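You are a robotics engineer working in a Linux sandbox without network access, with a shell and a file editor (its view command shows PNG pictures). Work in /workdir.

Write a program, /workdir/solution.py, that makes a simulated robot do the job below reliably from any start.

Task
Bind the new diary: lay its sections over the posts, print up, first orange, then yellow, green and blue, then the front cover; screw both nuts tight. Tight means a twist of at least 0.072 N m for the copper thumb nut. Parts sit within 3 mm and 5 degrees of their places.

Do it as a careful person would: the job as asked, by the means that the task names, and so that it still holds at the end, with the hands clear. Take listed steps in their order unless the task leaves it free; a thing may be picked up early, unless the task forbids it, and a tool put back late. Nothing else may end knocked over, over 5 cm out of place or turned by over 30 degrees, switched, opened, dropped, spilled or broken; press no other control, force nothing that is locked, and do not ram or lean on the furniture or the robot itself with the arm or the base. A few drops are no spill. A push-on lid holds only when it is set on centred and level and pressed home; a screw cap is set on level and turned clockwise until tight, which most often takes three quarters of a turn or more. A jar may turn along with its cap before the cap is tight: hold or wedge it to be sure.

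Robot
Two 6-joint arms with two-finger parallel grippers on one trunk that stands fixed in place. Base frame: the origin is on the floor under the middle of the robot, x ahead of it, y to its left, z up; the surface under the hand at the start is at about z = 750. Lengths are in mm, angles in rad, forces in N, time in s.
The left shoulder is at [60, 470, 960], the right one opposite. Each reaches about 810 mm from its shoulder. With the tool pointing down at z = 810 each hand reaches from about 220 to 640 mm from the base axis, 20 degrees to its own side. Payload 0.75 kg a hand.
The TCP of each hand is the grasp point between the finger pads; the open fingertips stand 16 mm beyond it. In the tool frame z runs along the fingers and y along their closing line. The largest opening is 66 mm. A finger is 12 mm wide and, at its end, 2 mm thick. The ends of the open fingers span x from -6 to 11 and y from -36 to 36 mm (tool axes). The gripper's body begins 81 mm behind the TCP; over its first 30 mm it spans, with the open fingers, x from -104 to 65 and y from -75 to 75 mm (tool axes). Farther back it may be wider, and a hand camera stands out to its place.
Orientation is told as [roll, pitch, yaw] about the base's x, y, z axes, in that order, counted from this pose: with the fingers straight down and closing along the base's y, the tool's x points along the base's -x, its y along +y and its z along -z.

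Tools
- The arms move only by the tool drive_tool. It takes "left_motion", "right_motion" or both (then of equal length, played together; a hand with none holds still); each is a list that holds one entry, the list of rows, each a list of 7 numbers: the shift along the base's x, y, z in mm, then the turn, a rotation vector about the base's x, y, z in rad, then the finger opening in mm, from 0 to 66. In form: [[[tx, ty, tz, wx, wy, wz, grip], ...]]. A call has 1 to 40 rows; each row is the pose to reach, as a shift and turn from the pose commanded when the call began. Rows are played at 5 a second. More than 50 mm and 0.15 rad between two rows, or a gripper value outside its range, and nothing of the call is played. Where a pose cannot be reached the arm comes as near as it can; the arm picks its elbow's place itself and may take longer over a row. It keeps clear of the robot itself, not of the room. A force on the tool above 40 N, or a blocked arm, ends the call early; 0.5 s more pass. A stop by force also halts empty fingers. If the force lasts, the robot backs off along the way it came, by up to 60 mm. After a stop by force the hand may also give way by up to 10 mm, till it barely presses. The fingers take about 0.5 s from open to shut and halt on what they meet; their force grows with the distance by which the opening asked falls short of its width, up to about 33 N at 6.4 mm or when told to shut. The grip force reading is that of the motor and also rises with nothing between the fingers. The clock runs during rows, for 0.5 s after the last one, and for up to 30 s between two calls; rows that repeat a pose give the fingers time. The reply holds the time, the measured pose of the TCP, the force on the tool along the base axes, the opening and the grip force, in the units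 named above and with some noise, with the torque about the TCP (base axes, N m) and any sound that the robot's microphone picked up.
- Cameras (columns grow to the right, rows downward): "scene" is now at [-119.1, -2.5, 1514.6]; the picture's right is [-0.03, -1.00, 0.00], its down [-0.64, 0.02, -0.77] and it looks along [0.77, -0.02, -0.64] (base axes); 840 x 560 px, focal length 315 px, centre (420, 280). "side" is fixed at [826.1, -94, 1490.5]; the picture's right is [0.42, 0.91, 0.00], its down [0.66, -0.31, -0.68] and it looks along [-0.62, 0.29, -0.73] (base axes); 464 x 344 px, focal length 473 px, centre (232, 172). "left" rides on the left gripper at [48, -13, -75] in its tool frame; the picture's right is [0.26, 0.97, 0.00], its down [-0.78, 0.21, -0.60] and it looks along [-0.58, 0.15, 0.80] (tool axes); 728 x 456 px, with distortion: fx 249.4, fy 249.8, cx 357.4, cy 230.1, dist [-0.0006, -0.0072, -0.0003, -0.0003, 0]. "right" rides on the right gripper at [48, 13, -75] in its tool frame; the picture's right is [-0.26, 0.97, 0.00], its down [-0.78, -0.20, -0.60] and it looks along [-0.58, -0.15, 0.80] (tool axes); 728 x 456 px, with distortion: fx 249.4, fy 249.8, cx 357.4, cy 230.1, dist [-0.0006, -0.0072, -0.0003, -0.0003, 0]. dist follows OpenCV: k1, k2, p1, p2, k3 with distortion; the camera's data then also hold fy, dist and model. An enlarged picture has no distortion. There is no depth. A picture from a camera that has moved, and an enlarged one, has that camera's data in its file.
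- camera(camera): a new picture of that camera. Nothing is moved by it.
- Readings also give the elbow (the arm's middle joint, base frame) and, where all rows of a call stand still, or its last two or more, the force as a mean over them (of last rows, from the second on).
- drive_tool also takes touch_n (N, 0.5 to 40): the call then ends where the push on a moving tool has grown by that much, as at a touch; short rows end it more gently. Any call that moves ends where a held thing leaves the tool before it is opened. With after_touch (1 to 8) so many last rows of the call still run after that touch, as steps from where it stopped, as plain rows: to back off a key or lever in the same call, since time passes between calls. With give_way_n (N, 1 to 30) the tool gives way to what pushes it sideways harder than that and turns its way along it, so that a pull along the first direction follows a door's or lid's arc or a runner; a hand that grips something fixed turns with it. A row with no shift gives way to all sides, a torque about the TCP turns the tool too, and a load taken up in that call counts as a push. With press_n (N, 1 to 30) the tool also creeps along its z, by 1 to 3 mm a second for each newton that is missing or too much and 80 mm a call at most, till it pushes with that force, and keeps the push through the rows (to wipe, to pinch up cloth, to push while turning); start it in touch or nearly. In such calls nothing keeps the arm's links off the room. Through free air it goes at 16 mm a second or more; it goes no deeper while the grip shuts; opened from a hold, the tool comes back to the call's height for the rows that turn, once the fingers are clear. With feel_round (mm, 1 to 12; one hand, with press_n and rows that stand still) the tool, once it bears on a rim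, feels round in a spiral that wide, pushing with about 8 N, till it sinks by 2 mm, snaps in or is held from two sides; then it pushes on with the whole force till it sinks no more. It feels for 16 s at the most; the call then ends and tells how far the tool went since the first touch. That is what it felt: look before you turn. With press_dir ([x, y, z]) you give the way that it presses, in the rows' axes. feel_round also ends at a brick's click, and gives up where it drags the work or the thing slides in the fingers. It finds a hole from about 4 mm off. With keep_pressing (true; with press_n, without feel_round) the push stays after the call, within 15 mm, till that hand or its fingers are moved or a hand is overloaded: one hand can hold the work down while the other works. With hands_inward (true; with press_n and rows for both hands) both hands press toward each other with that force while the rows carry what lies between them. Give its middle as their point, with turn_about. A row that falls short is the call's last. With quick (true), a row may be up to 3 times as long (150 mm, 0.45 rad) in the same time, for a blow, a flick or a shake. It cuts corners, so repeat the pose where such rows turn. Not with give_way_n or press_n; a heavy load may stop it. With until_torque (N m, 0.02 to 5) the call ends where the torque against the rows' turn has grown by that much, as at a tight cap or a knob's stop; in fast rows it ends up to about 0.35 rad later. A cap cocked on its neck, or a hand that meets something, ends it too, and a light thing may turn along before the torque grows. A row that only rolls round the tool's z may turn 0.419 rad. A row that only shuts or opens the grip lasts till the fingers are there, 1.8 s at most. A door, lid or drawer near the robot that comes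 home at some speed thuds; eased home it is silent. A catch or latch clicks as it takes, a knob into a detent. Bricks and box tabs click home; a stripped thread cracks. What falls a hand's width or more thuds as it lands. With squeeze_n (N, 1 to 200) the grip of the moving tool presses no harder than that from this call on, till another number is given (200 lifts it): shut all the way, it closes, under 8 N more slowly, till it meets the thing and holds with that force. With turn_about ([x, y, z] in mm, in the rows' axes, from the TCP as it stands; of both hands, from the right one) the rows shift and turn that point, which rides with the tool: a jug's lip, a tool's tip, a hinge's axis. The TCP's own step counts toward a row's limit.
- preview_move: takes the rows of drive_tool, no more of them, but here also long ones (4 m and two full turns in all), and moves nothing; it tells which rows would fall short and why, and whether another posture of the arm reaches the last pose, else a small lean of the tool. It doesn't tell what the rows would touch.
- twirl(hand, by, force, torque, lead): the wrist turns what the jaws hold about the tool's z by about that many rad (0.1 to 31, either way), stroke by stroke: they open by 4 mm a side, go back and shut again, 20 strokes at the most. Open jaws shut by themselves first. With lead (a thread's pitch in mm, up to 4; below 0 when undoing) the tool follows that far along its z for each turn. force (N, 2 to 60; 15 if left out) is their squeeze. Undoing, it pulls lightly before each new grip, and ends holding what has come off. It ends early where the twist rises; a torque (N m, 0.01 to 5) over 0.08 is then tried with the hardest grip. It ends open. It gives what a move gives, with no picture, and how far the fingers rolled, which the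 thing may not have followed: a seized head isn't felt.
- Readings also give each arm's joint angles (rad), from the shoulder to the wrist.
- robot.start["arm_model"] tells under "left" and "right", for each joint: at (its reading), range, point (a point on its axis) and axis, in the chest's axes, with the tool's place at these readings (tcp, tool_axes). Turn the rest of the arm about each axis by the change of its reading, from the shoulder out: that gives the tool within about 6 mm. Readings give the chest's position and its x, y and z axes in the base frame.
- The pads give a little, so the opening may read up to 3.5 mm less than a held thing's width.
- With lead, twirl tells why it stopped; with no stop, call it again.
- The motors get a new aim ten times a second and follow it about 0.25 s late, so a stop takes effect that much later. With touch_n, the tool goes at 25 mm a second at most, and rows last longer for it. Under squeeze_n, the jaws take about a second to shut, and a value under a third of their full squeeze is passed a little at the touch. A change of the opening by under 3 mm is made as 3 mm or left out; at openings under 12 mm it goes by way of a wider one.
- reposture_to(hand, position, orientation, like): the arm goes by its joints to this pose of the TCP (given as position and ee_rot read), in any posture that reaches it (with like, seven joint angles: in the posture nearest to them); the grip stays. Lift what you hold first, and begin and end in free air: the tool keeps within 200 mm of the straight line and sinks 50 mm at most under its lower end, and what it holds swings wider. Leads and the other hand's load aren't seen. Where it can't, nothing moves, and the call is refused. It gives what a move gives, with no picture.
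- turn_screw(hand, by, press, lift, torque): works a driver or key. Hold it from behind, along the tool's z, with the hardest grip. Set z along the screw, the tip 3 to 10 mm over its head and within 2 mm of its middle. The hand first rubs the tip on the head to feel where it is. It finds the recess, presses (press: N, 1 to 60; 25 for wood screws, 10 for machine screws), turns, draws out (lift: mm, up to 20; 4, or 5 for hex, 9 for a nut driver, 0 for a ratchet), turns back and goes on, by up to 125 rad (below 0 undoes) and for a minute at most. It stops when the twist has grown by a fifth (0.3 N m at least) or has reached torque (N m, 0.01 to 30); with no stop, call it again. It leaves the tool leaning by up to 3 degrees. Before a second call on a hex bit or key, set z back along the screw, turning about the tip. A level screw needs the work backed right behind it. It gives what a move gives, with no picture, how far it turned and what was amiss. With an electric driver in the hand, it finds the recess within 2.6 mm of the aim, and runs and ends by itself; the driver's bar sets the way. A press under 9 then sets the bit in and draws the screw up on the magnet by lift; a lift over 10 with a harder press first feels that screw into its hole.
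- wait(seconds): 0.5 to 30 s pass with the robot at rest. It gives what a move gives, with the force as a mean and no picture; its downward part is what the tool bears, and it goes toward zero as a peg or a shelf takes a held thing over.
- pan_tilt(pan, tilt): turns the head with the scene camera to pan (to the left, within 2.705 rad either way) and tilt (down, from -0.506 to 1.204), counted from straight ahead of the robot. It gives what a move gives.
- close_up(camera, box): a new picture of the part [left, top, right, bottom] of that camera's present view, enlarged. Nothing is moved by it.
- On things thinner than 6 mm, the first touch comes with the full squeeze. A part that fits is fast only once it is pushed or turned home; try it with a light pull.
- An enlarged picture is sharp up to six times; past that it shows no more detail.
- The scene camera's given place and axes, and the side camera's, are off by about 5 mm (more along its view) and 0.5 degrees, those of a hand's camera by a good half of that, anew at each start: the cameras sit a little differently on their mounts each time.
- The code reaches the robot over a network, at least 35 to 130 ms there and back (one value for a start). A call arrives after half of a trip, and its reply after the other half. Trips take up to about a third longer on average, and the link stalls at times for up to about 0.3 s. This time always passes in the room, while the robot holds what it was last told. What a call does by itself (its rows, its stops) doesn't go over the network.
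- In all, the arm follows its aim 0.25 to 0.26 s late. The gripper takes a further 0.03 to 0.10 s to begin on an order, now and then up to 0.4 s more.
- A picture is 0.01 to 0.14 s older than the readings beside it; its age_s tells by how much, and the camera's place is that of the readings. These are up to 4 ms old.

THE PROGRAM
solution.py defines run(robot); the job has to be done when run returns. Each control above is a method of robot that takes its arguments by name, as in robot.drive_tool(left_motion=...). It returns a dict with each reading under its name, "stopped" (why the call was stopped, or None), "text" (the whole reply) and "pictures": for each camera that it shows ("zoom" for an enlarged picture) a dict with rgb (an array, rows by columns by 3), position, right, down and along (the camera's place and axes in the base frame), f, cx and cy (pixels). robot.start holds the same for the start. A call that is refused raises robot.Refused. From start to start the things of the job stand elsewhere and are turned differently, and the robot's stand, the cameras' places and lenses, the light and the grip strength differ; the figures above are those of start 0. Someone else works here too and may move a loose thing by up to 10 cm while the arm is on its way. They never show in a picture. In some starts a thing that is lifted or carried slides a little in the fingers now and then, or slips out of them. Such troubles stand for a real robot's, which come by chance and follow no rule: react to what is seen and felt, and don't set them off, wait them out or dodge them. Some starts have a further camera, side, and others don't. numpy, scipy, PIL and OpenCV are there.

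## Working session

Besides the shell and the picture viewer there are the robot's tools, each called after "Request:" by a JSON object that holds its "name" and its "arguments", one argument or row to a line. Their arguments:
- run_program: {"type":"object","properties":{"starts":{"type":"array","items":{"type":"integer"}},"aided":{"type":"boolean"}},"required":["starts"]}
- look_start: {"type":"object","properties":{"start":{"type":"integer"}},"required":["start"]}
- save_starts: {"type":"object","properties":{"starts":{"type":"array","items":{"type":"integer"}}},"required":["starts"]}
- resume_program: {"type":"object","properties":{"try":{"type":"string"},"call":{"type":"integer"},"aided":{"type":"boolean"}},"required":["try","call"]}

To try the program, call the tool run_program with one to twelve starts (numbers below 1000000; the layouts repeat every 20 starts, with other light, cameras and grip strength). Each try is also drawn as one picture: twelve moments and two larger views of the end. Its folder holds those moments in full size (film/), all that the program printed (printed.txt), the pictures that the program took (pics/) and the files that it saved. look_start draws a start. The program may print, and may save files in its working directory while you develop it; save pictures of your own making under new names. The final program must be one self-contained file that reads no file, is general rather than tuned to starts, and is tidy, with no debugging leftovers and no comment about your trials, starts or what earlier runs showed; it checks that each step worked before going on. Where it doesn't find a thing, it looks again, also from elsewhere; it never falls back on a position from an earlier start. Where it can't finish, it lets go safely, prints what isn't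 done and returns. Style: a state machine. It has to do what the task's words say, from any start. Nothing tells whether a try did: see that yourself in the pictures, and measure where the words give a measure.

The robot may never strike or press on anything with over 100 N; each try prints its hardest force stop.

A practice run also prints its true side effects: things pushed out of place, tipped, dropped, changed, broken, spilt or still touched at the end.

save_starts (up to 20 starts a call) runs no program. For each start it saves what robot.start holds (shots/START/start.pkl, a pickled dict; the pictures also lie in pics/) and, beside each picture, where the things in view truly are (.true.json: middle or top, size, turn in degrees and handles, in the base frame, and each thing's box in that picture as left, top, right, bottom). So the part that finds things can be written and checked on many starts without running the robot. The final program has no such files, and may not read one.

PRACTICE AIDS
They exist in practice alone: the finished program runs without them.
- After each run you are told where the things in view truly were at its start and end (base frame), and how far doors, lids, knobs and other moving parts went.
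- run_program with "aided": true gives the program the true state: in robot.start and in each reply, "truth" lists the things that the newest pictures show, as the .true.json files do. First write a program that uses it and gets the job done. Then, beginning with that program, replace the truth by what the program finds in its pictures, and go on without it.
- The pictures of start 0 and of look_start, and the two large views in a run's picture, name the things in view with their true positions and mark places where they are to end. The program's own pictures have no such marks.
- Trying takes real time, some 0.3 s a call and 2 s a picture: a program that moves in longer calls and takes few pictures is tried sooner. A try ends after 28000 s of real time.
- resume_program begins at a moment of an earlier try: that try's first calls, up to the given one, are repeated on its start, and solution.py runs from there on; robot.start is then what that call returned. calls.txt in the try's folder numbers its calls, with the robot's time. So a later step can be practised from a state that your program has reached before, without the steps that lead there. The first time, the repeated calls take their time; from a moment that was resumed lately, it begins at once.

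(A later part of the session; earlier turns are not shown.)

```bash
cd /workdir; cat src/b_arm.py
```

```text
class Trouble(Exception):
    """A step did not work out."""


class Arm:
    """One arm, driven to true poses: calibration, sag and joint friction are allowed for."""

    SAG = np.array([0, 3.1, 0, 2.8, 13, 7, 0]) * 1e-3          # rad per N m
    STICTION = np.array([4.2, 2.8, 0, 6.2, 1, 1, 3.5]) * 1e-3  # rad that a command leads a moving joint
    LOAD_STICTION = np.array([0, 1.5, 0, 0.1, 4, 3, 0]) * 1e-3  # and rad more for each N m
    MOST_EXTRA = np.array([12, 20, 0, 25, 40, 40, 40]) * 1e-3  # rad of further lead; this bounds a push to some newtons
    BIG = [0, 1, 3]

    def __init__(self, rig, side):
        self.rig, self.side = rig, side
        start = rig.robot.start
        chest = Pose(np.array(start["chest axes"]).T, start["chest position"])
        self.kin = Kinematics(start["arm_model"][side], chest)
        self.base, self.offsets, self.flex = Pose(), np.zeros(7), np.zeros(7)
        self.given_mount = self.mount = None
        self.grip, self.width, self.thing = 66.0, 0.0, None
        self.cargo, self.berth = np.zeros((0, 3)), None    # corners of what is held, joints that set it down
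        self.aim, self.wish, self.in_step = self.read_pose, self.joints, False
        self.push, self.extra = np.zeros(7), np.zeros(7)

    def read(self, name):
        return np.array(self.rig.reading[f"{self.side}_{name}"], float)

    @property
    def gap(self):
        return float(self.read("finger_gap"))

    @property
    def read_pose(self):
        turn = Rotation.from_euler("xyz", self.read("ee_rot")).as_matrix()
        return Pose(turn @ TOOL_DOWN, self.read("position"))

    def joints_at(self, read_pose):
        coarse = self.read("joint angles")
        fine = self.kin.inverse(read_pose, coarse, -0.1)
        return coarse if fine is None else fine

    @property
    def joints(self):
        return self.joints_at(self.read_pose)

    def true_pose(self, q, load=None):
        load = self.kin.load(q) if load is None else load
        return self.base @ self.kin.forward(q + self.offsets + self.flex * load)

    @property
    def pose(self):
        return self.true_pose(self.joints)

    @property
    def goal(self):
        return self.true_pose(self.wish)

    def solve(self, goal, seed=None, margin=0.06):
        """Joint readings at which the tool truly stands at the goal, or None."""
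        seed = self.wish if seed is None else seed
        q = self.kin.inverse(self.base.inv() @ goal, seed + self.offsets, margin)
        return None if q is None else q - self.offsets - self.flex * self.kin.load(q)

    def require(self, goal, seed=None):
        q = self.solve(goal, seed, -0.15)
        if q is None or np.abs(np.clip(q, self.kin.low, self.kin.high) - q).max() > 0.01:
            raise Trouble(f"the {self.side} arm does not reach")
        return q

    def overreach(self, pose, spare=0.0):
        """The level shift by which a tool pose lies beyond the arm's length; zero if it is within."""
        span = pose.advanced(-self.kin.hand_length).p - self.base(self.kin.shoulder)
        level = span * [1, 1, 0]
        longest = np.sqrt(max((LONGEST_STRETCH - spare) ** 2 - span[2] ** 2, 0))
        return unit(level) * max(np.linalg.norm(level) - longest, 0)

    def upright(self, goal):
        """Joints for a goal with the wrist bent downwards and the arm not fully stretched, or None."""
        if self.overreach(goal, -4).any():
            return None
        for roll in (0, -2, 2):
            q = self.solve(goal, np.array([0.8, 0.2, 0, 1.6, 0, 1.3, roll]))
            if q is not None and q[5] > 0.15:
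                return q
        return None

    def setting_out(self, *poses):
        """Upright joints at the first pose from which the arm can go on through the others, or None."""
        start = q = self.upright(poses[0])
        for pose in poses[1:]:
            q = None if q is None or self.overreach(pose, -4).any() else self.solve(pose, q)
        return None if q is None else start

    def raised(self, pose, height):
        """The pose lifted, and drawn towards the shoulder as far as the arm's length demands."""
        pose = pose.shifted(Z * height)
        return pose.shifted(-self.overreach(pose, -2))

    def command(self, q):
        """The pose to ask for so that the joints arrive at q."""
        self.push = np.clip(self.push + (q - self.wish) / 0.002, -1, 1)
        self.wish, load = q, self.kin.load(q)
        lead = (self.STICTION + self.LOAD_STICTION * np.abs(load)) * self.push - self.SAG * load + self.extra
        return self.kin.forward(np.clip(q + lead, self.kin.low, self.kin.high))

    def follow(self, path, **options):
        """Drive through the joint positions, one to a row; returns False if a rising twist ended the move."""
        for first in range(0, len(path), 40):
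            poses = [self.command(q) for q in path[first:first + 40]]
            shares = (1.0,) if len(path) > 1 else (0.3, 0.6, 0.85, 1.0)    # a sudden step would shake the arm
            rows = [[*map(float, share * self.aim.step_to(pose)), float(self.grip)]
                    for pose in poses for share in shares]
            try:
                reply = self.rig.call("drive_tool", **{f"{self.side}_motion": [rows]}, **options)
            except Trouble:
                self.lose_step()
                raise
            self.aim = poses[-1]
            if reply["stopped"]:
                for arm in self.rig.arms:
                    arm.lose_step()
                if "torque grew" in reply["stopped"]:
                    return False
                raise Trouble(f"the {self.side} arm was stopped: {reply['stopped']}")
            if "out of reach" in reply["text"]:
                self.lose_step()
        return True

    def lose_step(self):
        """After a move that ended by itself the commanded pose can only be estimated."""
        self.wish, self.push, self.extra, self.in_step = self.joints, np.zeros(7), np.zeros(7), False
        self.aim = self.command(self.wish)

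    def regain_step(self):
        """In free air, an absolute command makes the commanded pose known again."""
        if not self.in_step:
            self.aim = self.command(self.wish)
            self.rig.call("reposture_to", hand=self.side, position=self.aim.p.tolist(), like=self.wish.tolist(),
                          orientation=Rotation.from_matrix(self.aim.R @ TOOL_DOWN).as_euler("xyz").tolist())
            self.in_step = True

    def move(self, *goals, speed=15.0):
        """Straight lines through the goals; the speed is in mm a row."""
        path = [self.wish]
        for start, goal in zip([self.goal, *goals], goals):
            step = start.step_to(goal)
            count = int(max(np.linalg.norm(step[:3]), 200 * np.linalg.norm(step[3:])) / speed) + 1
            for i in range(count):
                path.append(self.require(start.stepped(step * (i + 1) / count), path[-1]))
        self.follow(path[1:])

    def lowest(self, q):
        return self.true_pose(q)(np.vstack([HAND_HULL, self.cargo]))[:, 2].min()

    def rise(self):
        """Straight up into free air, slowly at first."""
        start, lack = self.goal, FREE_AIR + 5 - self.lowest(self.wish)
        if lack > 10:
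            self.extra[self.BIG] = 0
            self.move(self.raised(start, min(lack, 40)), speed=5)
        if lack > 50:
            self.move(self.raised(start, 20 + lack / 2), self.raised(start, lack))

    def swing(self, end):
        """A free move in joint space, raised at the shoulder so that hand and cargo stay in free air."""
        if end is None:
            raise Trouble(f"the {self.side} arm does not reach")
        self.regain_step()
        self.extra[:] = 0
        path = self.wish + np.linspace(0, 1, 41)[:, None] * (end - self.wish)
        lowest = np.array([self.lowest(q) for q in path])
        lack = np.maximum(np.linspace(*np.minimum(lowest[[0, -1]], FREE_AIR), 41) - lowest, 0)
        bump = np.sin(np.linspace(0, np.pi, 41))
        radius = np.array([np.linalg.norm((self.kin.forward(q).p - self.kin.shoulder)[:2]) for q in path])
        path[:, 1] -= bump * np.max(lack[1:-1] / bump[1:-1] / np.maximum(radius[1:-1], 200))
        poses = [self.kin.forward(q) for q in path]
        steps = np.array([a.step_to(b) for a, b in zip(poses, poses[1:])])
        effort = np.max([np.linalg.norm(steps[:, :3], axis=1) / 24, np.linalg.norm(steps[:, 3:], axis=1) / 0.08,
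                         np.abs(np.diff(path, axis=0)).max(1) / 0.1], axis=0)
        effort = np.r_[0, np.cumsum(effort + 1e-6)]
        count = int(effort[-1]) + 3
        times = effort[-1] * (1 - np.cos(np.pi * np.arange(1, count + 1) / count)) / 2
        self.follow(np.stack([np.interp(times, effort, joint) for joint in path.T], axis=1))

    def take_stock(self):
        """Count on from where the joints are, leaving the command as it is."""
        q = self.joints
        self.extra, self.wish = np.clip(self.extra + self.wish - q, -self.MOST_EXTRA, self.MOST_EXTRA), q

    def nudge(self, shift, point):
        """Shift a tool point a little with the three big joints alone, which answer most evenly."""
        self.take_stock()
        tool, centres, axes = self.kin.chain(self.wish)
        change = np.zeros(7)
        change[self.BIG] = np.linalg.solve(np.cross(axes, tool(point) - centres)[self.BIG].T, shift)
        self.follow([self.wish + change])
        self.take_stock()

    def settle(self, target, point=(0, 0, 0), tolerance=0.7, weights=(1, 1, 1)):
        """Nudge until the tool point is at the target."""
        astray = np.linalg.norm(target - self.pose(point)) + 10
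        for allowed in [tolerance] * 7 + [1.5 * tolerance] * 4 + [tolerance + 1.5] * 5:
            error = target - self.pose(point)
            if np.linalg.norm(error * weights) < allowed:
                return
            if np.linalg.norm(error) > astray:
                self.lose_step()
                break
            self.nudge(error * min(0.8, 3.2 / np.linalg.norm(error)), point)
        raise Trouble(f"the {self.side} hand is held back")

    def sink(self, target, point=(0, 0, 0), tolerance=0.7):
        """Lower a tool point plumb towards the target until it is there or bears on something; returns its height."""
        unanswered = 0.0
        for attempt in range(30):
            before = self.pose(point)
            error = target - before
            if error[2] > -0.5 or unanswered > 5.5 or np.linalg.norm(self.read("wrist_force")) > 29:
                break
            step = 1.6 * ramp(np.linalg.norm(error[:2]) / (tolerance + 0.02 * attempt), 1.7, 1)
            self.nudge([*np.clip(0.8 * error[:2], -2, 2), -step], point)
            sunk = max(before[2] - self.pose(point)[2], -0.5)
            unanswered = max(unanswered + step - 2 * sunk, 0)
        return self.pose(point)[2]

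    def relax(self, weight=0.0):
        """Stop pushing, but for so many newtons downwards; friction keeps the joints where they are."""
        self.take_stock()
        levers = -self.kin.jacobian(self.wish)[1][2] / 1000
        self.extra[self.BIG], self.push[self.BIG] = (weight * levers * self.SAG)[self.BIG], 0
        self.follow([self.wish])

    def roll(self, angle, speed, **options):
        """Turn the last joint alone to the angle, at so many rad a row; returns False if a twist stopped it."""
        angles = np.linspace(self.wish[6], angle, int(abs(angle - self.wish[6]) / speed) + 2)[1:]
        return self.follow([np.r_[self.wish[:6], value] for value in angles], **options)

    def twist_after(self, turn):
        """The twist that the wrist gives at the end of a short, slow clockwise turn, in N m."""
        self.roll(self.wish[6] + turn, 0.06)
        twists = [self.read("torque")[2]]
        for _ in range(3):
            self.rig.call("wait", seconds=0.5)
            twists.append(self.read("torque")[2])
        return float(np.mean(twists))

    def set_grip(self, opening):
        self.grip = opening
        self.follow([self.wish] * 3)

    @property
    def laden(self):
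        return self.grip == 0 and self.gap > 0.8

    @property
    def holds(self):
        """Whether the thing last grasped sits in the fingers as it should."""
        return self.laden and self.width - 3.5 < self.gap < 1.1 * self.width + 0.7

    def confirm(self):
        if not self.holds:
            raise Trouble(f"the {self.side} hand does not hold {self.thing}")

    def grasp(self, width, thing):
        self.width, self.thing = width, thing
        self.set_grip(0)
        if not self.holds:
            self.set_grip(0)
        self.confirm()

    def release(self, opening):
        self.cargo, self.berth = np.zeros((0, 3)), None
        self.set_grip(opening)

    def bodies(self):
        """The hand and the forearm, as things that hide others."""
        joints = self.kin.chain(self.joints)[1]
        forearm = Solid((joints[[3, 5], None] + 35 * OCTAHEDRON).reshape(-1, 3), "black", False)
        return [(hand_solids(self.gap), self.pose), ([forearm], Pose())]
```

```bash
cd /workdir; sed -n 1,470p src/f_job.py
```

```text
# ---------------------------------------------------------------- grasps

def direction(degrees):
    return np.array([np.cos(np.radians(degrees)), np.sin(np.radians(degrees)), 0])


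# Tool poses in a part's frame: the left hand takes a corner, the right hand the fore edge.
LEFT_GRASP = frame(-Z, direction(140), [63, -41, 0])
RIGHT_GRASP = frame(Z, direction(68), [-20, -44, 0])
HAND_OVER_POSE = Pose(np.c_[Y, -Z, -X], [320, -30, 962])
CRADLE_GRASP, CRADLE_WALL = frame(X, Y - Z, [-74.5, -67, -20]), 28.0

# Rough joint angles that select the arm's posture.
LEFT_AT_SORTER = np.array([1.5, 0.2, 0, 1.8, -0.9, 1.2, 1.8])
LEFT_AT_HAND_OVER = np.array([0.8, 0.2, 0, 1.8, 0.9, 0.7, -1.3])
RIGHT_AT_HAND_OVER = np.array([0.9, 0.2, 0, 1.5, 0.3, 1.2, -0.7])
RIGHT_AT_CRADLE = np.array([0.6, 0.4, 0, 2.0, 2.4, 1.2, -1.4])

NUT_OPENING = 34.0
RELAY_SPOTS = [*((x, y, -CRADLE_HEIGHT) for x in range(-80, 101, 15) for y in range(100, 180, 15)),
               *((x, -160, -CRADLE_HEIGHT) for x in (10, 35, 60))]
ALL_YAWS = range(0, 360, 10)
TILTS = range(-48, 41, 4)    # degrees that the hand can lean with its finger tips on the desk


@cache
def hand_points(opening):
    return np.vstack([a + share * (b - a) for solid in hand_solids(opening)
                      for a, b in solid.corners[solid.edges[:, 2:]] for share in np.linspace(0, 1, 9)])


def nut_grasp(tilt):
    """Tool pose in a nut's frame, leaning by so many degrees, with the finger tips level with the underside."""
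    axes = rot(Y * np.radians(tilt)) @ TOOL_DOWN
    tool = Pose(axes, 7 * Z - (2.5 if tilt else 0.0) * axes[:, 0])
    return tool.advanced(-tool([[-5, 0, 16], [10, 0, 16]])[:, 2].min() / axes[2, 2])


def clearance(points, obstacles):
    """A lower bound on the distance of the points from the obstacles."""
    return min((pose.inv()(points) @ solid.planes[:, :3].T + solid.planes[:, 3]).max(1).min()
               for solids, pose in obstacles for solid in solids)


def roomiest_grasp(arm, place, tilt, obstacles, yaws=ALL_YAWS):
    """The tool pose round a nut at the place that leaves the hand most room, or None."""
    tools = [flat_pose(place, yaw) @ nut_grasp(tilt) for yaw in yaws]
    rated = [(min(clearance(tool(hand_points(NUT_OPENING)), obstacles), 25), tool)
             for tool in tools if not arm.overreach(tool, 3).any()]
    rated.sort(key=lambda entry: (-entry[0], entry[1].R[0] @ [1, 0, -3]))
    return first(tool for room, tool in rated if room > 3 and unstrained(arm.upright(tool)))


def ways_to_pass(axis):
    """Yaws and lean for taking up a nut with this axis, and the lean for setting it down; the best come first.

    A change of lean gives a tumbled nut a quarter turn towards upright.
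    """
    least_first = sorted(TILTS, key=abs)
    if axis[2] > 0.5:
        return [(ALL_YAWS, tilt, tilt) for tilt in least_first]
    if axis[2] < -0.5:
        return [(ALL_YAWS, tilt, TILTS[0] if tilt > 26 else tilt) for tilt in (*TILTS[:-5:-1], *least_first)]
    yaw = np.degrees(np.arctan2(axis[1], axis[0]))
    crosswise = [yaw + quarter + slack for quarter in range(0, 360, 90) for slack in (0, -15, 15)]
    return [([yaw], tilt, TILTS[0]) for tilt in TILTS[-3::-1]] + [(crosswise, tilt, tilt) for tilt in least_first]


def unstrained(q):
    return q is not None and abs(q[6]) < 2.8


def offering(arm, grasp):
    """Joints at which the left arm, with this grasp, holds a part out to the right hand; or None."""
    seed = np.r_[LEFT_AT_HAND_OVER[:6], LEFT_AT_HAND_OVER[6] + np.pi * (grasp.R[2, 1] > 0)]
    postures = (arm.solve(HAND_OVER_POSE.shifted(lift * Z) @ grasp, seed) for lift in (0, 30, 60))
    return first(q for q in postures if q is not None and arm.lowest(q) > FREE_AIR)


def edge_grasp(rig, part, pose, obstacles):
    """How a toppled part can be taken by an edge: arm, joints to set out from, grasp, tool pose and opening.

    Where the part lies too low for a square grasp, the fingers come at a slant, and it rights itself when lifted.
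    """
    at_head = [frame(side * Z, direction(angle), [part.half[0] - 9, y, 0])
               for angle in (155, 140, 170, 125, 185, 112, 100) for y in range(-42, 43, 7) for side in (-1, 1)]
    apart = {grasp: min(clearance(grasp(hand_points(26)), [(hand_solids(26), RIGHT_GRASP)]), 15) for grasp in at_head
             if clearance(grasp(hand_points(26)), [(part.solids, Pose())]) > 3}
    grasps = [(rig.left, grasp) for grasp in sorted(apart, key=apart.get, reverse=True)
              if apart[grasp] > 7 and offering(rig.left, grasp) is not None]
    grasps.append((rig.right, RIGHT_GRASP))
    for slant in np.radians(sorted(range(-56, 57, 8), key=abs)):
        opening = 16 + 22 * np.tan(abs(slant))
        closing = np.unique(np.vstack([hand_points(gap) for gap in np.arange(opening, part.thickness, -8)]), axis=0)
        tools = [pose @ grasp @ Pose(rot(X * slant)) for _, grasp in grasps]
        rooms = np.array([min(clearance(tool(closing), obstacles), 6) for tool in tools])
        for index in np.argsort(-rooms, kind="stable")[:np.sum(rooms > 2)]:
            (arm, grasp), tool, ready = grasps[index], tools[index], tools[index].advanced(-45)
            q = arm.setting_out(arm.raised(ready, 130), ready, tool, arm.raised(tool, 100), arm.raised(tool, 200))
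            if q is not None:
                return arm, q, grasp, tool, opening
    raise Trouble(f"no hand can get at {part.name}")


# ---------------------------------------------------------------- the job

TIGHT = 0.072           # N m
TWIST_DOUBT = 0.04      # N m by which a twist measured at the motor may be off
STROKE = 0.75 * np.pi   # the wrist rolls from -STROKE to STROKE, so each grip lies across the one before
FIRST_TURN = 0.6        # rad, enough for the thread to catch
SEAT = POSTS[0, 2] - 1.2
COVER_PRINT = patch(70, 29, 0.7) + [0, 19, STACK_HEIGHT]
POST_VIEW = 36.0        # from this height over a post the hand sees its tip past a held nut
ROLLING_RANGE = 220.0   # how far beyond the work area a lost nut is looked for
MOST_STEPS, MOST_SETBACKS = 150, 12


class State(Enum):
    SURVEY = auto()
    CALIBRATE = auto()
    CHOOSE = auto()
    FETCH = auto()
    RETRIEVE = auto()
    HAND_OVER = auto()
    THREAD = auto()
    LOWER = auto()
    CHECK_PART = auto()
    PRESS_DOWN = auto()
    SLIDE_CRADLE = auto()
    FIND_NUT = auto()
    PICK_NUT = auto()
    PASS_NUT = auto()
    SET_NUT = auto()
    RUN_DOWN = auto()
    RETURN_TO_NUT = auto()
    TIGHTEN = auto()
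    RECOVER = auto()
    FINISH = auto()


class Binder:
    """The state machine; each state is a method of the same name that returns the next state."""

    def __init__(self, robot):
        self.rig = Rig(robot)
        self.left, self.right = self.rig.arms
        self.cradle = self.sorter = None     # poses on the desk
        self.slots = {}                      # by part: where it stands in the sorter
        self.calibrated = False
        self.held = None                     # pose of the carried thing in the tool's frame
        self.lost_at = None                  # pose at which the present part slipped out of a hand
        self.presses = 0                     # how often the present part has been pushed down its posts
        self.laid = []                       # poses of the parts on the posts, in the cradle's frame
        self.loose_nuts, self.relay = [], None
        self.post = None                     # number of the post that is being worked on
        self.screwed, self.twists = {}, {}   # by post: height of the nut's underside, twist that it has borne
        self.floors = {}                     # by post: height of the hand when its finger tips touch the cover
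        self.idle_twists = []                # what the wrist's motor gives when it turns freely
        self.slide, self.slid = np.zeros(3), np.zeros(3)
        self.failed = []

    def run(self, state=State.SURVEY):
        for _ in range(MOST_STEPS):
            if state is State.FINISH or len(self.failed) > MOST_SETBACKS or self.failed[-3:] == [State.FIND_NUT] * 3:
                break
            try:
                state = getattr(self, state.name.lower())()
            except (Trouble, ValueError) as trouble:    # a picture that shows nothing leaves the sums without data
                print(f"{state.name}: {trouble}")
                self.failed.append(state)
                state = State.RECOVER
        self.finish()

    # ---- what is known

    @property
    def part(self):
        return PARTS[len(self.laid)]

    @property
    def table(self):
        return self.cradle.p[2] - CRADLE_HEIGHT if self.cradle else TABLE

    @property
    def stack_top(self):
        return sum(part.thickness for part in PARTS[:len(self.laid)])

    def on_post(self, post, height):
        return self.cradle([*POSTS[post, :2], height])

    def arm_bodies(self):
        return self.left.bodies() + self.right.bodies()

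    def stack(self):
        return ([(part.solids, self.cradle @ pose) for part, pose in zip(PARTS, self.laid)]
                + [(NUT, Pose(None, self.on_post(post, height))) for post, height in self.screwed.items()])

    def rest_of_sorter(self):
        return filled_sorter({part: self.slots[part] for part in PARTS[len(self.laid) + 1:]}), self.sorter

    def surroundings(self):
        return [(CRADLE, self.cradle), (SORTER, self.sorter), *self.stack(), *self.arm_bodies()]

    def place_of(self, nut):
        """The point of the desk, or of the cover, under a nut's middle."""
        middle, cover = nut(Z * NUT_HEIGHT / 2), self.cradle.p[2] + STACK_HEIGHT
        on_book = middle[2] > cover and np.all(np.abs(self.cradle.inv()(middle))[:2] < PARTS[-1].half[:2])
        return np.r_[middle[:2], cover if on_book else self.table]

    def put_cradle(self, pose):
        self.cradle = flat_pose([*pose.p[:2], self.table + CRADLE_HEIGHT], np.degrees(rotvec(pose.R)[2]))

    # ---- looking

    def park(self, *arms):
        for arm in arms:
            rest = arm.upright(Pose(TOOL_DOWN, [270, 440 * np.sign(arm.kin.shoulder[1]), 1030]))
            if np.abs(rest - arm.wish).max() > 0.1:
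                arm.rise()
                arm.swing(rest)

    def overlook(self, arm, target, distance, margin, steepest=90):
        """A view of the target from a hand, as steep as the arm can manage; None if it is out of reach."""
        bearing = np.degrees(np.arctan2(*(target - arm.kin.shoulder)[1::-1]))
        q = first(camera_posture(arm, target, bearing, elevation, distance + farther)
                  for elevation in range(steepest, 40, -5) for farther in (0, 40, 80))
        if q is None or not arm.grip:
            return None
        arm.grip = 66
        arm.swing(q)
        return self.rig.look(target, arm, margin)

    def desk_views(self, border=20):
        """The desk as the head sees it, and then, for as long as more is asked for, as the hands see it.

        The hands look at the far side at a slant, which keeps them clear of tall things that stand there.
        """
        self.park(self.right, self.left)
        corners = np.array([DESK.min(0), DESK.max(0), DESK.min(0) * [1, -1, 1]]) + Z * TABLE
        yield self.rig.look(corners, margin=20 + border)
        for arm, other, side in ((self.right, self.left, -1), (self.left, self.right, 1)):
            for x, y, steepest in ((300, 60, 90), (480, 60, 50), (500, 250, 55), (300, 250, 90), (380, 480, 75)):
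                self.park(other)
                view = self.overlook(arm, np.array([x, side * y, self.table]), 330, 150, steepest)
                if view:
                    yield view

    def find_cradle(self):
        for view in self.desk_views():
            around = self.arm_bodies()
            fit = max((Fit([view], CRADLE, guess, on_desk(8, 4),
                           around + [(part.solids, guess @ pose) for part, pose in zip(PARTS, self.laid)])
                       for guess in [self.cradle, *cradle_guesses(view, self.table)] if guess),
                      key=lambda fit: fit.quality)
            if fit.quality > 0.55:
                self.put_cradle(fit.pose)
                self.park(self.right, self.left)
                return
        raise Trouble("the cradle was not found")

    def watch_posts(self):
        """Bring the left camera to where it sees the spine from the side."""
        spine = self.cradle(POSTS.mean(0))
        self.left.grip = 66
        self.left.swing(first(camera_posture(self.left, spine, -80, elevation, distance)
                              for elevation in (38, 30) for distance in range(220, 600, 20)))

    def sight_cradle(self, views, part_pose):
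        """Note where the cradle stands now, and put the views in line with it."""
        around = self.arm_bodies() + self.stack() + [(self.part.solids, part_pose)]
        self.put_cradle(locate("the cradle", views, CRADLE, self.cradle, on_desk(1, 0.6), around, 0.5))
        for view in views:
            fit = Fit([view], CRADLE, self.cradle, spread(0.7, 0.15), around)
            view.pose = self.cradle @ fit.pose.inv() @ view.pose

    def sight_part(self, guess):
        """The present part's pose, measured against the cradle from the head and from the left hand."""
        rig, part = self.rig, self.part
        points = np.vstack([guess(part.corners), self.cradle(corners_of(CRADLE))])
        views = [rig.look(points, None, 8), rig.look(points, self.left, 8)]
        self.sight_cradle(views, guess)
        around = self.arm_bodies() + self.stack() + [(CRADLE, self.cradle)]
        return locate(part.name, views, part.solids, guess, spread(2, 2), around)

    def sight_holes(self):
        """Measure how the right hand holds the part; returns its holes' places from the tops of the posts."""
        seen = self.sight_part(self.right.pose @ self.held)
        self.held = self.right.pose.inv() @ seen
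        return (self.cradle.inv() @ seen)(self.part.holes) - POSTS

    def sight_nut(self, arm, nut, doubt):
        """How far a nut lies from the pose at which it is expected."""
        view = self.rig.look(nut(5 * Z), arm, 15 + 4 * doubt)
        fit = Fit([view], NUT, nut, spread([doubt, doubt, 0.1], 0), arm.bodies(), spacing=3)
        if fit.quality < 0.22 or fit.support < 8 or np.linalg.norm(fit.pose.p - nut.p) > 9:
            raise Trouble("the nut is not where it was expected")
        return fit.pose.p - nut.p

    def inspect_nut(self, place):
        """The pose of the nut nearest to the place, from a close look by the nearer hand; None if there is none."""
        arm, other = sorted(self.rig.arms, key=lambda arm: np.linalg.norm(place - arm.kin.shoulder))
        self.park(other)
        view = self.overlook(arm, place, 240, 50)
        blobs = nut_sized_blobs(view, self.table, ROLLING_RANGE) if view else ()
        return first(tumbled_nut(view, blob, self.surroundings())
                     for blob in sorted(blobs, key=lambda blob: np.linalg.norm(blob - place)))

    # ---- getting ready

    def survey(self):
        self.park(self.right, self.left)
        self.rig.prepare_cameras()
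        self.find_cradle()
        return State.CALIBRATE

    def calibrate(self):
        """Each hand looks at the cradle from many sides, which shows how far its joints read wrong."""
        rig, cradle = self.rig, self.cradle
        sightings = [Sighting(rig, None, cradle)]
        for arm in rig.arms:
            reach = cradle.p - arm.kin.shoulder
            bearing, side = np.degrees(np.arctan2(reach[1], reach[0])), np.sign(reach[1])
            for turn, elevation, roll in ((0, 75, -100), (-40, 50, -40), (35, 45, 0), (0, 85, 0),
                                          (0, 40, 20), (-35, 65, 70), (30, 60, 110), (0, 75, 150)):
                q = first(camera_posture(arm, cradle.p, bearing + side * turn, elevation - 0.12 * farther,
                                         230 + farther, side * roll) for farther in range(0, 290, 20))
                if q is not None:
                    arm.swing(q)
                    sightings.append(Sighting(rig, arm, cradle))
            self.park(arm)
        sightings = [sighting for sighting in sightings if sighting.quality > 0.65]
        while all(sum(s.arm is arm for s in sightings) >= count for arm, count in zip((None, *rig.arms), (1, 4, 4))):
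            self.cradle, misfits = adjust(rig, cradle, sightings)
            if misfits.max() < 4.5:
                self.calibrated = True
                return State.CHOOSE
            del sightings[misfits.argmax()]
        raise Trouble("the cameras do not agree on the cradle")

    def choose(self):
        """The next piece of work."""
        if len(self.laid) < len(PARTS):
            return State.FETCH
        self.post = first(post for post in (*self.screwed, 1, 0) if post not in self.twists)
        if self.post is None:
            self.slide = -self.slid
            return State.SLIDE_CRADLE if np.linalg.norm(self.slid) > 12 else State.FINISH
        self.find_cradle()    # it may have turned along with a tight nut
        tool = Pose(None, self.cradle(POSTS[self.post])) @ nut_grasp(0)
        if self.right.overreach(tool, 14).any():
            self.slide = -self.right.overreach(tool, 30)
            return State.SLIDE_CRADLE
        return State.RETURN_TO_NUT if self.post in self.screwed else State.FIND_NUT

    # ---- laying the parts

    def find_sorter(self):
        """Returns a close view of the sorter. Its slots are told apart at first, while all of them are filled."""
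        parts = PARTS[len(self.laid):]
        known = {part: y for part, y in self.slots.items() if part in parts}
        for view in self.desk_views():
            guesses = sorter_guesses(view, self.table, parts)
            if known:
                moved = [pose @ Pose(None, Y * (slots[parts[-1]] - known[parts[-1]])) for pose, slots in guesses]
                guesses = [(pose, known) for pose in (self.sorter, *moved)]
            fit, slots = max(((Fit([view], filled_sorter(slots), guess, on_desk(8, 4), self.arm_bodies()), slots)
                              for guess, slots in guesses), key=lambda entry: entry[0].quality)
            if fit.quality > 0.42:
                self.park(self.right, self.left)
                close = self.rig.look(fit.pose(corners_of(filled_sorter(slots))))
                with suppress(Trouble):
                    pose, slots = (fit.pose, known) if known else tell_slots(close, fit.pose, parts)
                    self.sorter = locate("the sorter", [close], filled_sorter(slots), pose, on_desk(3, 2),
                                         self.arm_bodies())
                    self.slots = slots
                    return close
        raise Trouble("the sorter with the remaining parts was not found")

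    def fetch(self):
        """The left hand draws the part out of the sorter."""
        rig, left, part = self.rig, self.left, self.part
        view = self.find_sorter()
        around = [self.rest_of_sorter()]
        standing = locate(part.name, [view], part.solids, self.sorter @ part.in_slot(self.slots[part]),
                          in_sorter(part), around + self.arm_bodies(), 0.7 if self.lost_at else 0.4)
        if self.lost_at and abs(standing.R[2, 2]) > 0.26:
            return State.RETRIEVE
        ready = (standing @ LEFT_GRASP).advanced(-45)
        left.grip = 26
        left.swing(left.solve(ready.shifted(Z * 50), LEFT_AT_SORTER))
        left.move(ready, speed=10)
        view = rig.look(standing([[74, -52, 0], [74, 10, 0], [0, -52, 0]]), left)
        standing = locate(part.name, [view], part.solids, standing, sideways(standing), around + self.arm_bodies(), 0.3)
        self.take_part(left, standing, LEFT_GRASP)
        left.berth = left.wish
        left.rise()
        left.confirm()
        return State.HAND_OVER

    def retrieve(self):
        """Take up a part that has slipped and toppled."""
        rig, part = self.rig, self.part
        middle = np.r_[self.lost_at.p[:2], self.table + 50]
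        self.park(self.right, self.left)
        views = [view for view in (rig.look(middle, None, 190), self.overlook(self.left, middle, 330, 190)) if view]
        things = [self.rest_of_sorter(), (CRADLE, self.cradle), *self.stack()]
        pose = fallen_part(views, part, self.lost_at, self.table, things + self.arm_bodies())
        things += [(TRUNK, Pose()), (DESK_TOP, Pose(None, self.table * Z))]
        arm, q, grasp, tool, opening = edge_grasp(rig, part, pose, things)
        self.park(self.left if arm is self.right else self.right)
        arm.grip = opening
        arm.swing(q)
        arm.move(tool.advanced(-45), speed=10)
        self.close_in(arm, tool)
        with suppress(Trouble):    # it sits right only when it has been lifted
            arm.grasp(part.thickness, part.name)
        self.held, arm.cargo, arm.berth = grasp.inv(), grasp.inv()(part.corners), arm.wish
        arm.rise()
        arm.confirm()
        return State.HAND_OVER if arm is self.left else State.THREAD

    def close_in(self, arm, tool):
        arm.move(tool.advanced(-36), speed=8)
        arm.settle(tool.advanced(-36).p, tolerance=2.5)
        arm.move(tool, speed=8)
        arm.settle(tool.p, tolerance=1.0)

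    def take_part(self, arm, pose, grasp):
        self.close_in(arm, pose @ grasp)
        arm.grasp(self.part.thickness, self.part.name)
        self.held = arm.pose.inv() @ pose
        arm.cargo = self.held(self.part.corners)

    def hand_over(self):
        """The right hand takes the part by its fore edge, so that it can lay it down print up."""
        rig, left, right, part = self.rig, self.left, self.right, self.part
        left.swing(offering(left, self.held.inv()))
        offered = left.pose @ self.held
        view = rig.look(offered(part.corners))
        offered = locate(part.name, [view], part.solids, offered, in_fingers(offered), self.arm_bodies())
        ready = (offered @ RIGHT_GRASP).advanced(-45)
        right.grip = 26
        right.swing(right.solve(ready.shifted(-70 * Y), RIGHT_AT_HAND_OVER))
        right.move(ready)
        view = rig.look(offered([[-74, -52, 0], [30, -52, 0], [-20, 50, 0]]), right)
        offered = locate(part.name, [view], part.solids, offered, sideways(offered), self.arm_bodies(), 0.3)
        self.take_part(right, offered, RIGHT_GRASP)
        right.berth = right.solve(self.tool_for_holes_at(POSTS[0, 2]), RIGHT_AT_CRADLE)
        left.release(26)
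        left.move(left.goal.advanced(-50), left.goal.advanced(-50).shifted(120 * Y))
        right.confirm()
        return State.THREAD

    def tool_for_holes_at(self, height, lean=0.1):
        """The holes stand on the posts' lines, with the fore edge raised so that the hand clears stack and desk."""
        turn = rot(-X * max(lean, (30 - height) / 171))
        holes = Pose(turn, [0, POSTS[0, 1], height]) @ Pose(None, -self.part.holes.mean(0))
        return self.cradle @ holes @ self.held.inv()

    def thread(self):
        """Bring the holes over the tops of the posts; if they bear on them, lift and try a little aside."""
        right, part, top = self.right, self.part, POSTS[0, 2]
        right.swing(right.solve(self.tool_for_holes_at(top + 110), RIGHT_AT_CRADLE))
        self.watch_posts()
        self.sight_cradle([self.rig.look(self.cradle(corners_of(CRADLE)), self.left)], right.pose @ self.held)
        right.move(self.tool_for_holes_at(top + 14), speed=10)
        for aside in (0 * X, 0 * X, X, -X, Y, -Y):
            self.sight_holes()
```

```bash
cd /workdir; sed -n 470,890p src/f_job.py
```

```text
            self.sight_holes()
            right.move(self.tool_for_holes_at(top + 4), speed=3)
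            right.settle(self.cradle(POSTS.mean(0) + 4 * Z), self.held(part.holes.mean(0)), 1.0, (1, 1, 0.4))
            self.sight_holes()
            right.move(self.tool_for_holes_at(top + 3), speed=3)
            right.sink(self.cradle(POSTS.mean(0) + aside - 5 * Z), self.held(part.holes.mean(0)), 0.5)
            if self.sight_holes()[:, 2].max() < -1.8:
                return State.LOWER
            right.relax()
            right.move(right.goal.shifted(10 * Z), speed=3)
        raise Trouble(f"{part.name} does not go over the posts")

    def lower(self):
        """Slide the part down the posts; the light cover would not drop the last bit, so it is taken right down."""
        right = self.right
        right.relax()
        right.move(self.tool_for_holes_at(self.stack_top + 3, 0.14), speed=1.5)
        if self.part is PARTS[-1]:
            right.sink(self.cradle([0, POSTS[0, 1], self.stack_top - 2]), self.held(self.part.holes.mean(0)))
            right.relax()
        right.release(self.part.thickness + 6)
        right.move(right.goal.shifted(self.cradle.R @ [-5, -42, 5]), speed=5)
        right.rise()
        return State.CHECK_PART

    def check_part(self):
        part = self.part
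        place = Pose(None, [0, POSTS[0, 1] - part.holes[0, 1], self.stack_top + part.half[2]])
        seen = self.sight_part(self.cradle @ place)
        seen = self.cradle.inv() @ seen
        error = place.step_to(seen)
        if np.linalg.norm(error[:2]) < 3 and abs(error[2]) < 3 and np.linalg.norm(error[3:]) < np.radians(5):
            self.laid.append(seen)
            self.lost_at, self.presses = None, 0
            return State.CHOOSE
        if np.linalg.norm(error[:2]) < 8 and error[2] > 0 and self.presses < 2:
            return State.PRESS_DOWN
        raise Trouble(f"{part.name} does not lie in its place")

    def press_down(self):
        """A part that hangs askew on the posts is pushed down between them with the finger tips."""
        right, top = self.right, self.stack_top + self.part.thickness
        print(f"PRESS_DOWN: {self.part.name} hangs on the posts")
        self.presses += 1
        posts = [(NUT, Pose(None, tip)) for tip in self.cradle(POSTS - NUT_HEIGHT * Z)]
        tool = first(roomiest_grasp(right, self.cradle([0, POSTS[0, 1] - 4, top]), tilt, posts)
                     for tilt in sorted(TILTS, key=abs))
        if tool is None:
            raise Trouble("the right hand cannot get between the posts")
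        self.park(self.left)
        right.grip = 14
        self.descend(right, tool, POSTS[0, 2] + self.part.thickness + 6 - top)
        right.sink(tool.p - 4 * Z, tolerance=2.5)
        right.rise()
        self.park(right)
        self.watch_posts()
        return State.CHECK_PART

    # ---- the nuts

    def slide_cradle(self):
        """Draw the cradle nearer when a post is beyond the arm's length, and push it back afterwards."""
        right = self.right
        self.find_cradle()
        before, tool = self.cradle.p, self.cradle @ CRADLE_GRASP
        right.grip = 50
        right.swing(right.upright(tool.advanced(-40).shifted(130 * Z)))
        right.move(tool.advanced(-40), speed=10)
        right.settle(tool.advanced(-40).p, tolerance=2.0)
        right.move(tool, speed=6)
        right.grasp(CRADLE_WALL, "the cradle")
        right.move(right.goal.shifted(self.slide), speed=3)
        right.release(50)
        right.move(right.goal.advanced(-40), speed=6)
        self.find_cradle()
        self.slid += self.cradle.p - before
        if np.linalg.norm(self.cradle.p - before - self.slide) > 12:
            raise Trouble("the cradle did not slide as planned")
        return State.CHOOSE

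    def obstacles(self):
        """What a hand has to keep clear of when it takes the first of the loose nuts."""
        book = [box((-89, 89), (-65, 67), (-CRADLE_HEIGHT, 0), "brown")]
        if self.loose_nuts[0].p[2] < self.cradle.p[2]:
            book.append(box((-77, 77), (-56, 56), (0, STACK_HEIGHT), "navy"))
        nuts = [*self.loose_nuts[1:], *(Pose(None, place) for place in self.cradle(POSTS - 6 * Z))]
        return [(book, self.cradle), ([Solid(corners_of(SORTER), "wood")], self.sorter), (TRUNK, Pose()),
                *((NUT, nut) for nut in nuts)]

    def nut_on_cover(self):
        """The pose of a nut that has dropped onto the cover, or None; only its ribs tell it from the copper print."""
        for x in (-36, 36):
            middle = np.array([x, 0, STACK_HEIGHT])
            view = self.overlook(self.right, self.cradle(middle), 240, 60)
            points = middle + patch(38, 52, 1.0) + NUT_TOP * Z
            points = points[np.linalg.norm(points[:, None] - POSTS, axis=2).min(1) > 13]
            top = ribbed_top(view, self.cradle(points)) if view else None
            if top is not None:
                return resting_nut(top - NUT_TOP * Z)
        return None

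    def find_nut(self):
        """Nuts stand upright on the desk, but after a setback one may have tumbled, and then it needs a close look."""
        border = ROLLING_RANGE if State.FIND_NUT in self.failed else 20
        for view in self.desk_views(border):
            fits = [Fit([view], NUT, resting_nut(place), spread([2, 2, 0.2], 0), self.surroundings(), spacing=2.5)
                    for place in nut_sized_blobs(view, self.table, border)]
            fits.sort(key=lambda fit: (-min(fit.quality, 0.7), np.linalg.norm(fit.pose.p - self.right.kin.shoulder)))
            self.loose_nuts = [fit.pose for fit in fits if fit.quality > (0.2 if self.failed else 0.45)]
            while self.loose_nuts:
                if self.failed:
                    self.loose_nuts[0] = self.inspect_nut(self.loose_nuts[0].p)
                if self.loose_nuts[0]:
                    return State.PICK_NUT
                del self.loose_nuts[0]
        self.park(self.left)
        self.loose_nuts = [self.nut_on_cover()]
        if not self.loose_nuts[0]:
            raise Trouble("no loose nut was found")
        return State.PICK_NUT

    def plan_pick(self):
        """The arm, its grasp, and where it sets the nut down again unless the right hand can take it upright."""
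        nut, obstacles = self.loose_nuts[0], self.obstacles()
        place, axis = self.place_of(nut), nut.R[:, 2]
        tool = axis[2] > 0.5 and roomiest_grasp(self.right, place, 0, obstacles)
        if tool:
            return self.right, tool, None
        brink = (self.cradle(corners_of(CRADLE)) - self.slid)[:, 0].min()    # the desk surely reaches this far
        spots = [spot for spot in self.cradle(RELAY_SPOTS)
                 if spot[0] > brink and clearance([spot + 5 * Z], obstacles) > 32
                 and not self.right.overreach(Pose(TOOL_DOWN, spot), 12).any()
                 and roomiest_grasp(self.right, spot, 0, obstacles)]

        @cache
        def relay(arm, tilt):
            return first(roomiest_grasp(arm, spot, tilt, obstacles)
                         for spot in sorted(spots, key=lambda spot: np.linalg.norm(spot - arm.kin.shoulder)))

        for yaws, tilt, last_tilt in ways_to_pass(axis):
            for arm in (self.right, self.left):
                tool = roomiest_grasp(arm, place, tilt, obstacles, yaws)
                if tool and relay(arm, last_tilt):
                    return arm, tool, relay(arm, last_tilt)
        raise Trouble("no hand can get at the nut")

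    def descend(self, arm, tool, height, seed=None):
        """Come down from free air to the given height above a tool pose."""
        above = arm.raised(tool, FREE_AIR + 25 - tool.p[2])
        arm.swing(arm.upright(above) if seed is None else arm.solve(above, seed))
        arm.move(arm.raised(tool, (above.p[2] - tool.p[2] + height) / 2), arm.raised(tool, height), speed=10)

    def touch_down(self, arm, tool):
        """Feel for the desk with the finger tips, and ease off so that they can slide on it."""
        if abs(arm.sink(tool.p - 8 * Z, tolerance=0.9) - tool.p[2]) > 6:
            raise Trouble(f"the {arm.side} hand does not come down on the desk")
        arm.relax()

    def sight_held_nut(self):
        """The nut's pose in the right hand; a nut that has slid far is to be set back and taken anew."""
        right, nut = self.right, self.right.pose @ self.held
        right.confirm()
        view = self.rig.look(nut(2 * Z), right, 25)
        fit = Fit([view], NUT, nut, spread([1, 0.5, 3], 0.2, axes=right.pose.R), right.bodies(), 2)
        held = right.pose.inv() @ fit.pose
        if held.p[2] > nut_grasp(0).p[2] + 4.5:
            self.held, self.relay = held, right.true_pose(right.berth)
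            raise Trouble("the nut has slid in the fingers")
        return held

    def pick_nut(self):
        arm, tool, self.relay = self.plan_pick()
        self.park(self.left if arm is self.right else self.right)
        arm.grip = NUT_OPENING
        self.descend(arm, tool, 26)
        shift = self.sight_nut(arm, self.loose_nuts[0], 4)
        nut, tool = self.loose_nuts[0].shifted(shift), tool.shifted(shift)
        arm.move(tool.shifted(19 * Z), tool.shifted(6 * Z), speed=5)
        self.touch_down(arm, tool)
        self.held = arm.pose.inv() @ nut
        self.held = self.held.shifted(-Y * self.held(Z * NUT_HEIGHT / 2))
        arm.grasp(NUT_HEIGHT if abs(self.held.R[1, 2]) > 0.7 else NUT_WIDTH, "the nut")
        arm.berth = arm.wish
        arm.rise()
        arm.confirm()
        if self.relay:
            return State.PASS_NUT
        self.sight_held_nut()
        return State.SET_NUT

    def pass_nut(self):
        """Set the nut down beside the cradle, where the right hand can take it from straight above."""
        arm = self.left if self.left.laden else self.right
        axis = (self.relay @ self.held).R[:, 2]
        lowest = (self.relay @ self.held)(corners_of(NUT))[:, 2].min()
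        tool = self.relay.shifted(Z * max(self.table - lowest, 0))
        self.descend(arm, tool, 7)
        self.touch_down(arm, tool)
        place, sure = self.place_of(arm.pose @ self.held), arm.holds and axis[2] > 0.99 and not self.failed
        arm.settle(arm.pose.p + 1.2 * Z, tolerance=0.8, weights=(0.3, 0.3, 1))
        arm.release(NUT_OPENING)
        arm.rise()
        self.loose_nuts[0] = resting_nut(place) if sure else self.inspect_nut(place)
        return State.PICK_NUT if self.loose_nuts[0] else State.FIND_NUT

    def stroke_start(self, height):
        """Joints that hold a nut on the present post with the wrist wound back."""
        q = self.right.upright(Pose(None, self.on_post(self.post, height)) @ nut_grasp(0))
        if q is None:
            raise Trouble("the right arm does not reach the post")
        return np.r_[q[:6], -STROKE]

    def sight_post(self):
        """Measure where the present post's tip is; returns whether it is in view."""
        tip = Pose(None, self.cradle(POSTS[self.post]))
        views, hand = [self.rig.look(tip.p, self.right, 25)], self.right.bodies()
        fits = (Fit(views, POST_TIP, tip, spread([doubt, doubt, 0.1], 0), hand, 2) for doubt in (2, 5))
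        fit = max(fits, key=lambda fit: fit.quality - 0.02 * np.linalg.norm(fit.pose.p - tip.p))
        if fit.quality < 0.3 + 0.02 * np.linalg.norm(fit.pose.p - tip.p):
            return False
        self.put_cradle(self.cradle.shifted(fit.pose.p - tip.p))
        return True

    def set_nut(self):
        """Press the nut lightly onto its post and give it a first turn; if it does not catch, try a little aside."""
        right, q = self.right, self.stroke_start(POSTS[0, 2])
        self.descend(right, right.true_pose(q), POST_VIEW, q)
        lookout = right.goal
        for aside in (0 * X, 0 * X, -1.3 * X, 1.3 * X, -1.3 * Y, 1.3 * Y):
            self.held = self.sight_held_nut()
            if not self.sight_post():
                raise Trouble("the post is not where it was expected")
            underside, target = self.held.p, self.cradle(POSTS[self.post]) + lookout.R @ aside
            right.move(right.goal.shifted(target + 7 * Z - right.goal(underside)), speed=4)
            right.settle(target + 6 * Z, underside, 1.5)
            self.screwed[self.post] = SEAT
            with suppress(Trouble):
                right.sink(target - 6 * Z, underside, 0.5)
                right.roll(FIRST_TURN - STROKE, 0.12)
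                if self.nut_has_caught():
                    return State.RUN_DOWN
            right.roll(-FIRST_TURN / 2 - STROKE, 0.12)
            right.move(right.goal.shifted(8 * Z), lookout, speed=4)
            if right.laden:
                del self.screwed[self.post]
        raise Trouble("the nut does not go onto the post")

    def nut_has_caught(self):
        """Ease the nut off the post and draw it a little towards the fore edge; the book follows if it has caught."""
        rig, right, underside, way = self.rig, self.right, self.held.p, self.cradle.R[:, 1]
        right.confirm()
        right.relax()
        start = right.pose(underside)
        before = rig.look(start, right, 50)
        with suppress(Trouble):
            right.settle(start + 1.2 * Z, underside, 0.7, (0.3, 0.3, 1))
            right.settle(start + 1.2 * Z - 4 * way, underside, 1.2)
        right.confirm()
        after = rig.look(right.pose(underside), right, 50)
        if drift(before, after, self.cradle(COVER_PRINT), way, [*right.bodies(), (NUT, right.pose @ self.held)]) > 1.6:
            return False
        self.put_cradle(self.cradle.shifted(right.pose(underside) - self.cradle(POSTS[self.post])))
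        right.sink(right.pose(underside) - 5 * Z, underside, 1.0)
        return True

    def grip_point(self):
        """Where the hand takes the screwed nut, with the finger tips clear of the cover."""
        return self.on_post(self.post, self.floors.get(self.post, STACK_HEIGHT + 16) + 4)

    def sight_screwed_nut(self):
        nut = Pose(None, self.on_post(self.post, self.screwed[self.post]))
        self.put_cradle(self.cradle.shifted(self.sight_nut(self.right, nut, 2.5)))

    def grip_screwed_nut(self):
        self.sight_screwed_nut()
        right, target = self.right, self.grip_point()
        if right.pose.p[2] > target[2] + 8:
            right.move(Pose(right.goal.R, target + 16 * Z), Pose(right.goal.R, target + 3 * Z), speed=5)
        right.settle(target, tolerance=0.9, weights=(1, 1, 0.7))
        right.grasp(NUT_WIDTH, "the nut")
        right.relax(7.0)    # the least pull would lift the book out of the cradle

    def wind_back(self):
        """Let go of the screwed nut and turn the open hand back for the next stroke."""
        right = self.right
        right.release(NUT_OPENING)
        if self.post not in self.floors:
            floor = right.sink(self.grip_point() - 9 * Z, tolerance=1.5) - self.cradle.p[2]
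            self.floors[self.post] = np.clip(floor, STACK_HEIGHT + 14, STACK_HEIGHT + 19)
            right.relax()
        right.settle(self.grip_point(), tolerance=1.5, weights=(0.5, 0.5, 1))
        right.relax()
        right.roll(-STROKE, 0.4)

    def return_to_nut(self):
        """Go on with a nut that was left on its post, unless the post turns out to be bare."""
        q = self.stroke_start(STACK_HEIGHT)
        self.right.grip = NUT_OPENING
        self.descend(self.right, self.right.true_pose(q), 28, q)
        with suppress(Trouble):
            self.sight_screwed_nut()
            return State.TIGHTEN
        if not self.sight_post():
            raise Trouble("neither the nut nor its post is in view")
        del self.screwed[self.post]
        return State.FIND_NUT

    def count_turn(self, angle):
        self.screwed[self.post] = max(self.screwed[self.post] - PITCH * angle / (2 * np.pi), STACK_HEIGHT)

    def run_down(self):
        """Turn the nut stroke by stroke until it resists; that may slacken the other nut, which is tried again."""
        right, post, snags = self.right, self.post, 0
        self.twists, right.berth = {}, None
        for _ in range(18):
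            before = right.joints[6]
            ran_free = right.roll(STROKE, 0.14, until_torque=TIGHT * (1 + snags / 3))
            self.count_turn(right.joints[6] - before)
            if ran_free:
                self.idle_twists.append(right.read("torque")[2])
            snagged = not ran_free and self.screwed[post] > STACK_HEIGHT + PITCH / 4 and snags < 3
            if snagged:
                snags += 1
                self.floors.pop(post, None)
            self.wind_back()
            if not ran_free and not snagged:
                return State.TIGHTEN
            self.grip_screwed_nut()
        raise Trouble("the nut does not run down its post")

    def tighten(self):
        """Turn the nut on in small steps until its twist, less that of the idle wrist, is surely enough."""
        right = self.right
        self.idle_twists.append(right.twist_after(0.25))
        idle = max(self.idle_twists[-1], np.median(self.idle_twists))
        self.grip_screwed_nut()
        for turn in (0.16, *[0.08] * 6):
            twist = right.twist_after(turn) - idle
            self.count_turn(turn)
            if twist > TIGHT + TWIST_DOUBT:
                self.twists[self.post] = twist
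                right.release(NUT_OPENING)
                right.rise()
                return State.CHOOSE
        self.wind_back()
        self.grip_screwed_nut()
        return State.RUN_DOWN

    # ---- setbacks and the end

    def withdraw(self, arm):
        """Open the hand a little, draw it off whatever it is near and lift it."""
        arm.release(arm.grip or min(66.0, max(arm.gap + 10, 14.0)))
        if arm.goal.R[2, 2] > -0.9:
            with suppress(Trouble):
                arm.move(arm.goal.advanced(-40), speed=5)
        arm.rise()

    def recover(self):
        """Get the hands into free air and go on from what they hold."""
        left, right = self.left, self.right
        laying, lost_before = len(self.laid) < len(PARTS), self.lost_at is not None
        carrier = first(arm for arm in self.rig.arms if arm.berth is not None and arm.laden)
        for arm in (right, left):
            if arm is not carrier:
                self.lost_at = arm.pose @ self.held if len(arm.cargo) else self.lost_at
                self.withdraw(arm)
                self.park(arm)
        if not self.calibrated:
            return State.SURVEY
        if carrier is left:
            left.rise()
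            return State.HAND_OVER if laying else State.PASS_NUT
        if carrier is right and not laying:
            if not self.relay and (not right.holds or self.failed.count(State.SET_NUT) % 2 == 0):
                self.relay = right.true_pose(right.berth)
            if self.relay:
                right.rise()
                return State.PASS_NUT
        self.find_cradle()
        if carrier is right:
            return State.THREAD if laying else State.SET_NUT
        looked_twice = self.failed[-2:] == [State.CHECK_PART] * 2
        if self.failed[-1] in (State.THREAD, State.LOWER, State.CHECK_PART, State.PRESS_DOWN) and not looked_twice:
            self.watch_posts()
            return State.CHECK_PART
        return State.RETRIEVE if lost_before and self.failed[-1] is State.FETCH else State.CHOOSE

    def finish(self):
        """Set down whatever is still held, clear the hands and say how the job stands."""
        for arm in (self.right, self.left):
            if arm.berth is not None:
                with suppress(Trouble):
                    arm.rise()
                    arm.swing(arm.solve(arm.raised(arm.true_pose(arm.berth), 130), arm.berth))
                    arm.move(arm.true_pose(arm.berth).shifted(2 * Z), speed=5)
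            with suppress(Trouble):
                if arm.lowest(arm.wish) < FREE_AIR - 10 or not arm.grip:
                    self.withdraw(arm)
                self.park(arm)
        if np.linalg.norm(self.slid) > 25:
            self.slide = -self.slid
            with suppress(Trouble):
                self.slide_cradle()
        undone = [f"{part.name} is not on the posts" for part in PARTS[len(self.laid):]]
        undone += [f"the {name} nut is not {'tight' if post in self.screwed else 'on its post'}"
                   for post, name in enumerate(("near", "far")) if post not in self.twists]
        if undone:
            print("Not done: " + "; ".join(undone) + ".")
        else:
            print("The diary is bound; the nuts bear {:.2f} and {:.2f} N m.".format(*self.twists.values()))


def run(robot):
    Binder(robot).run()
```

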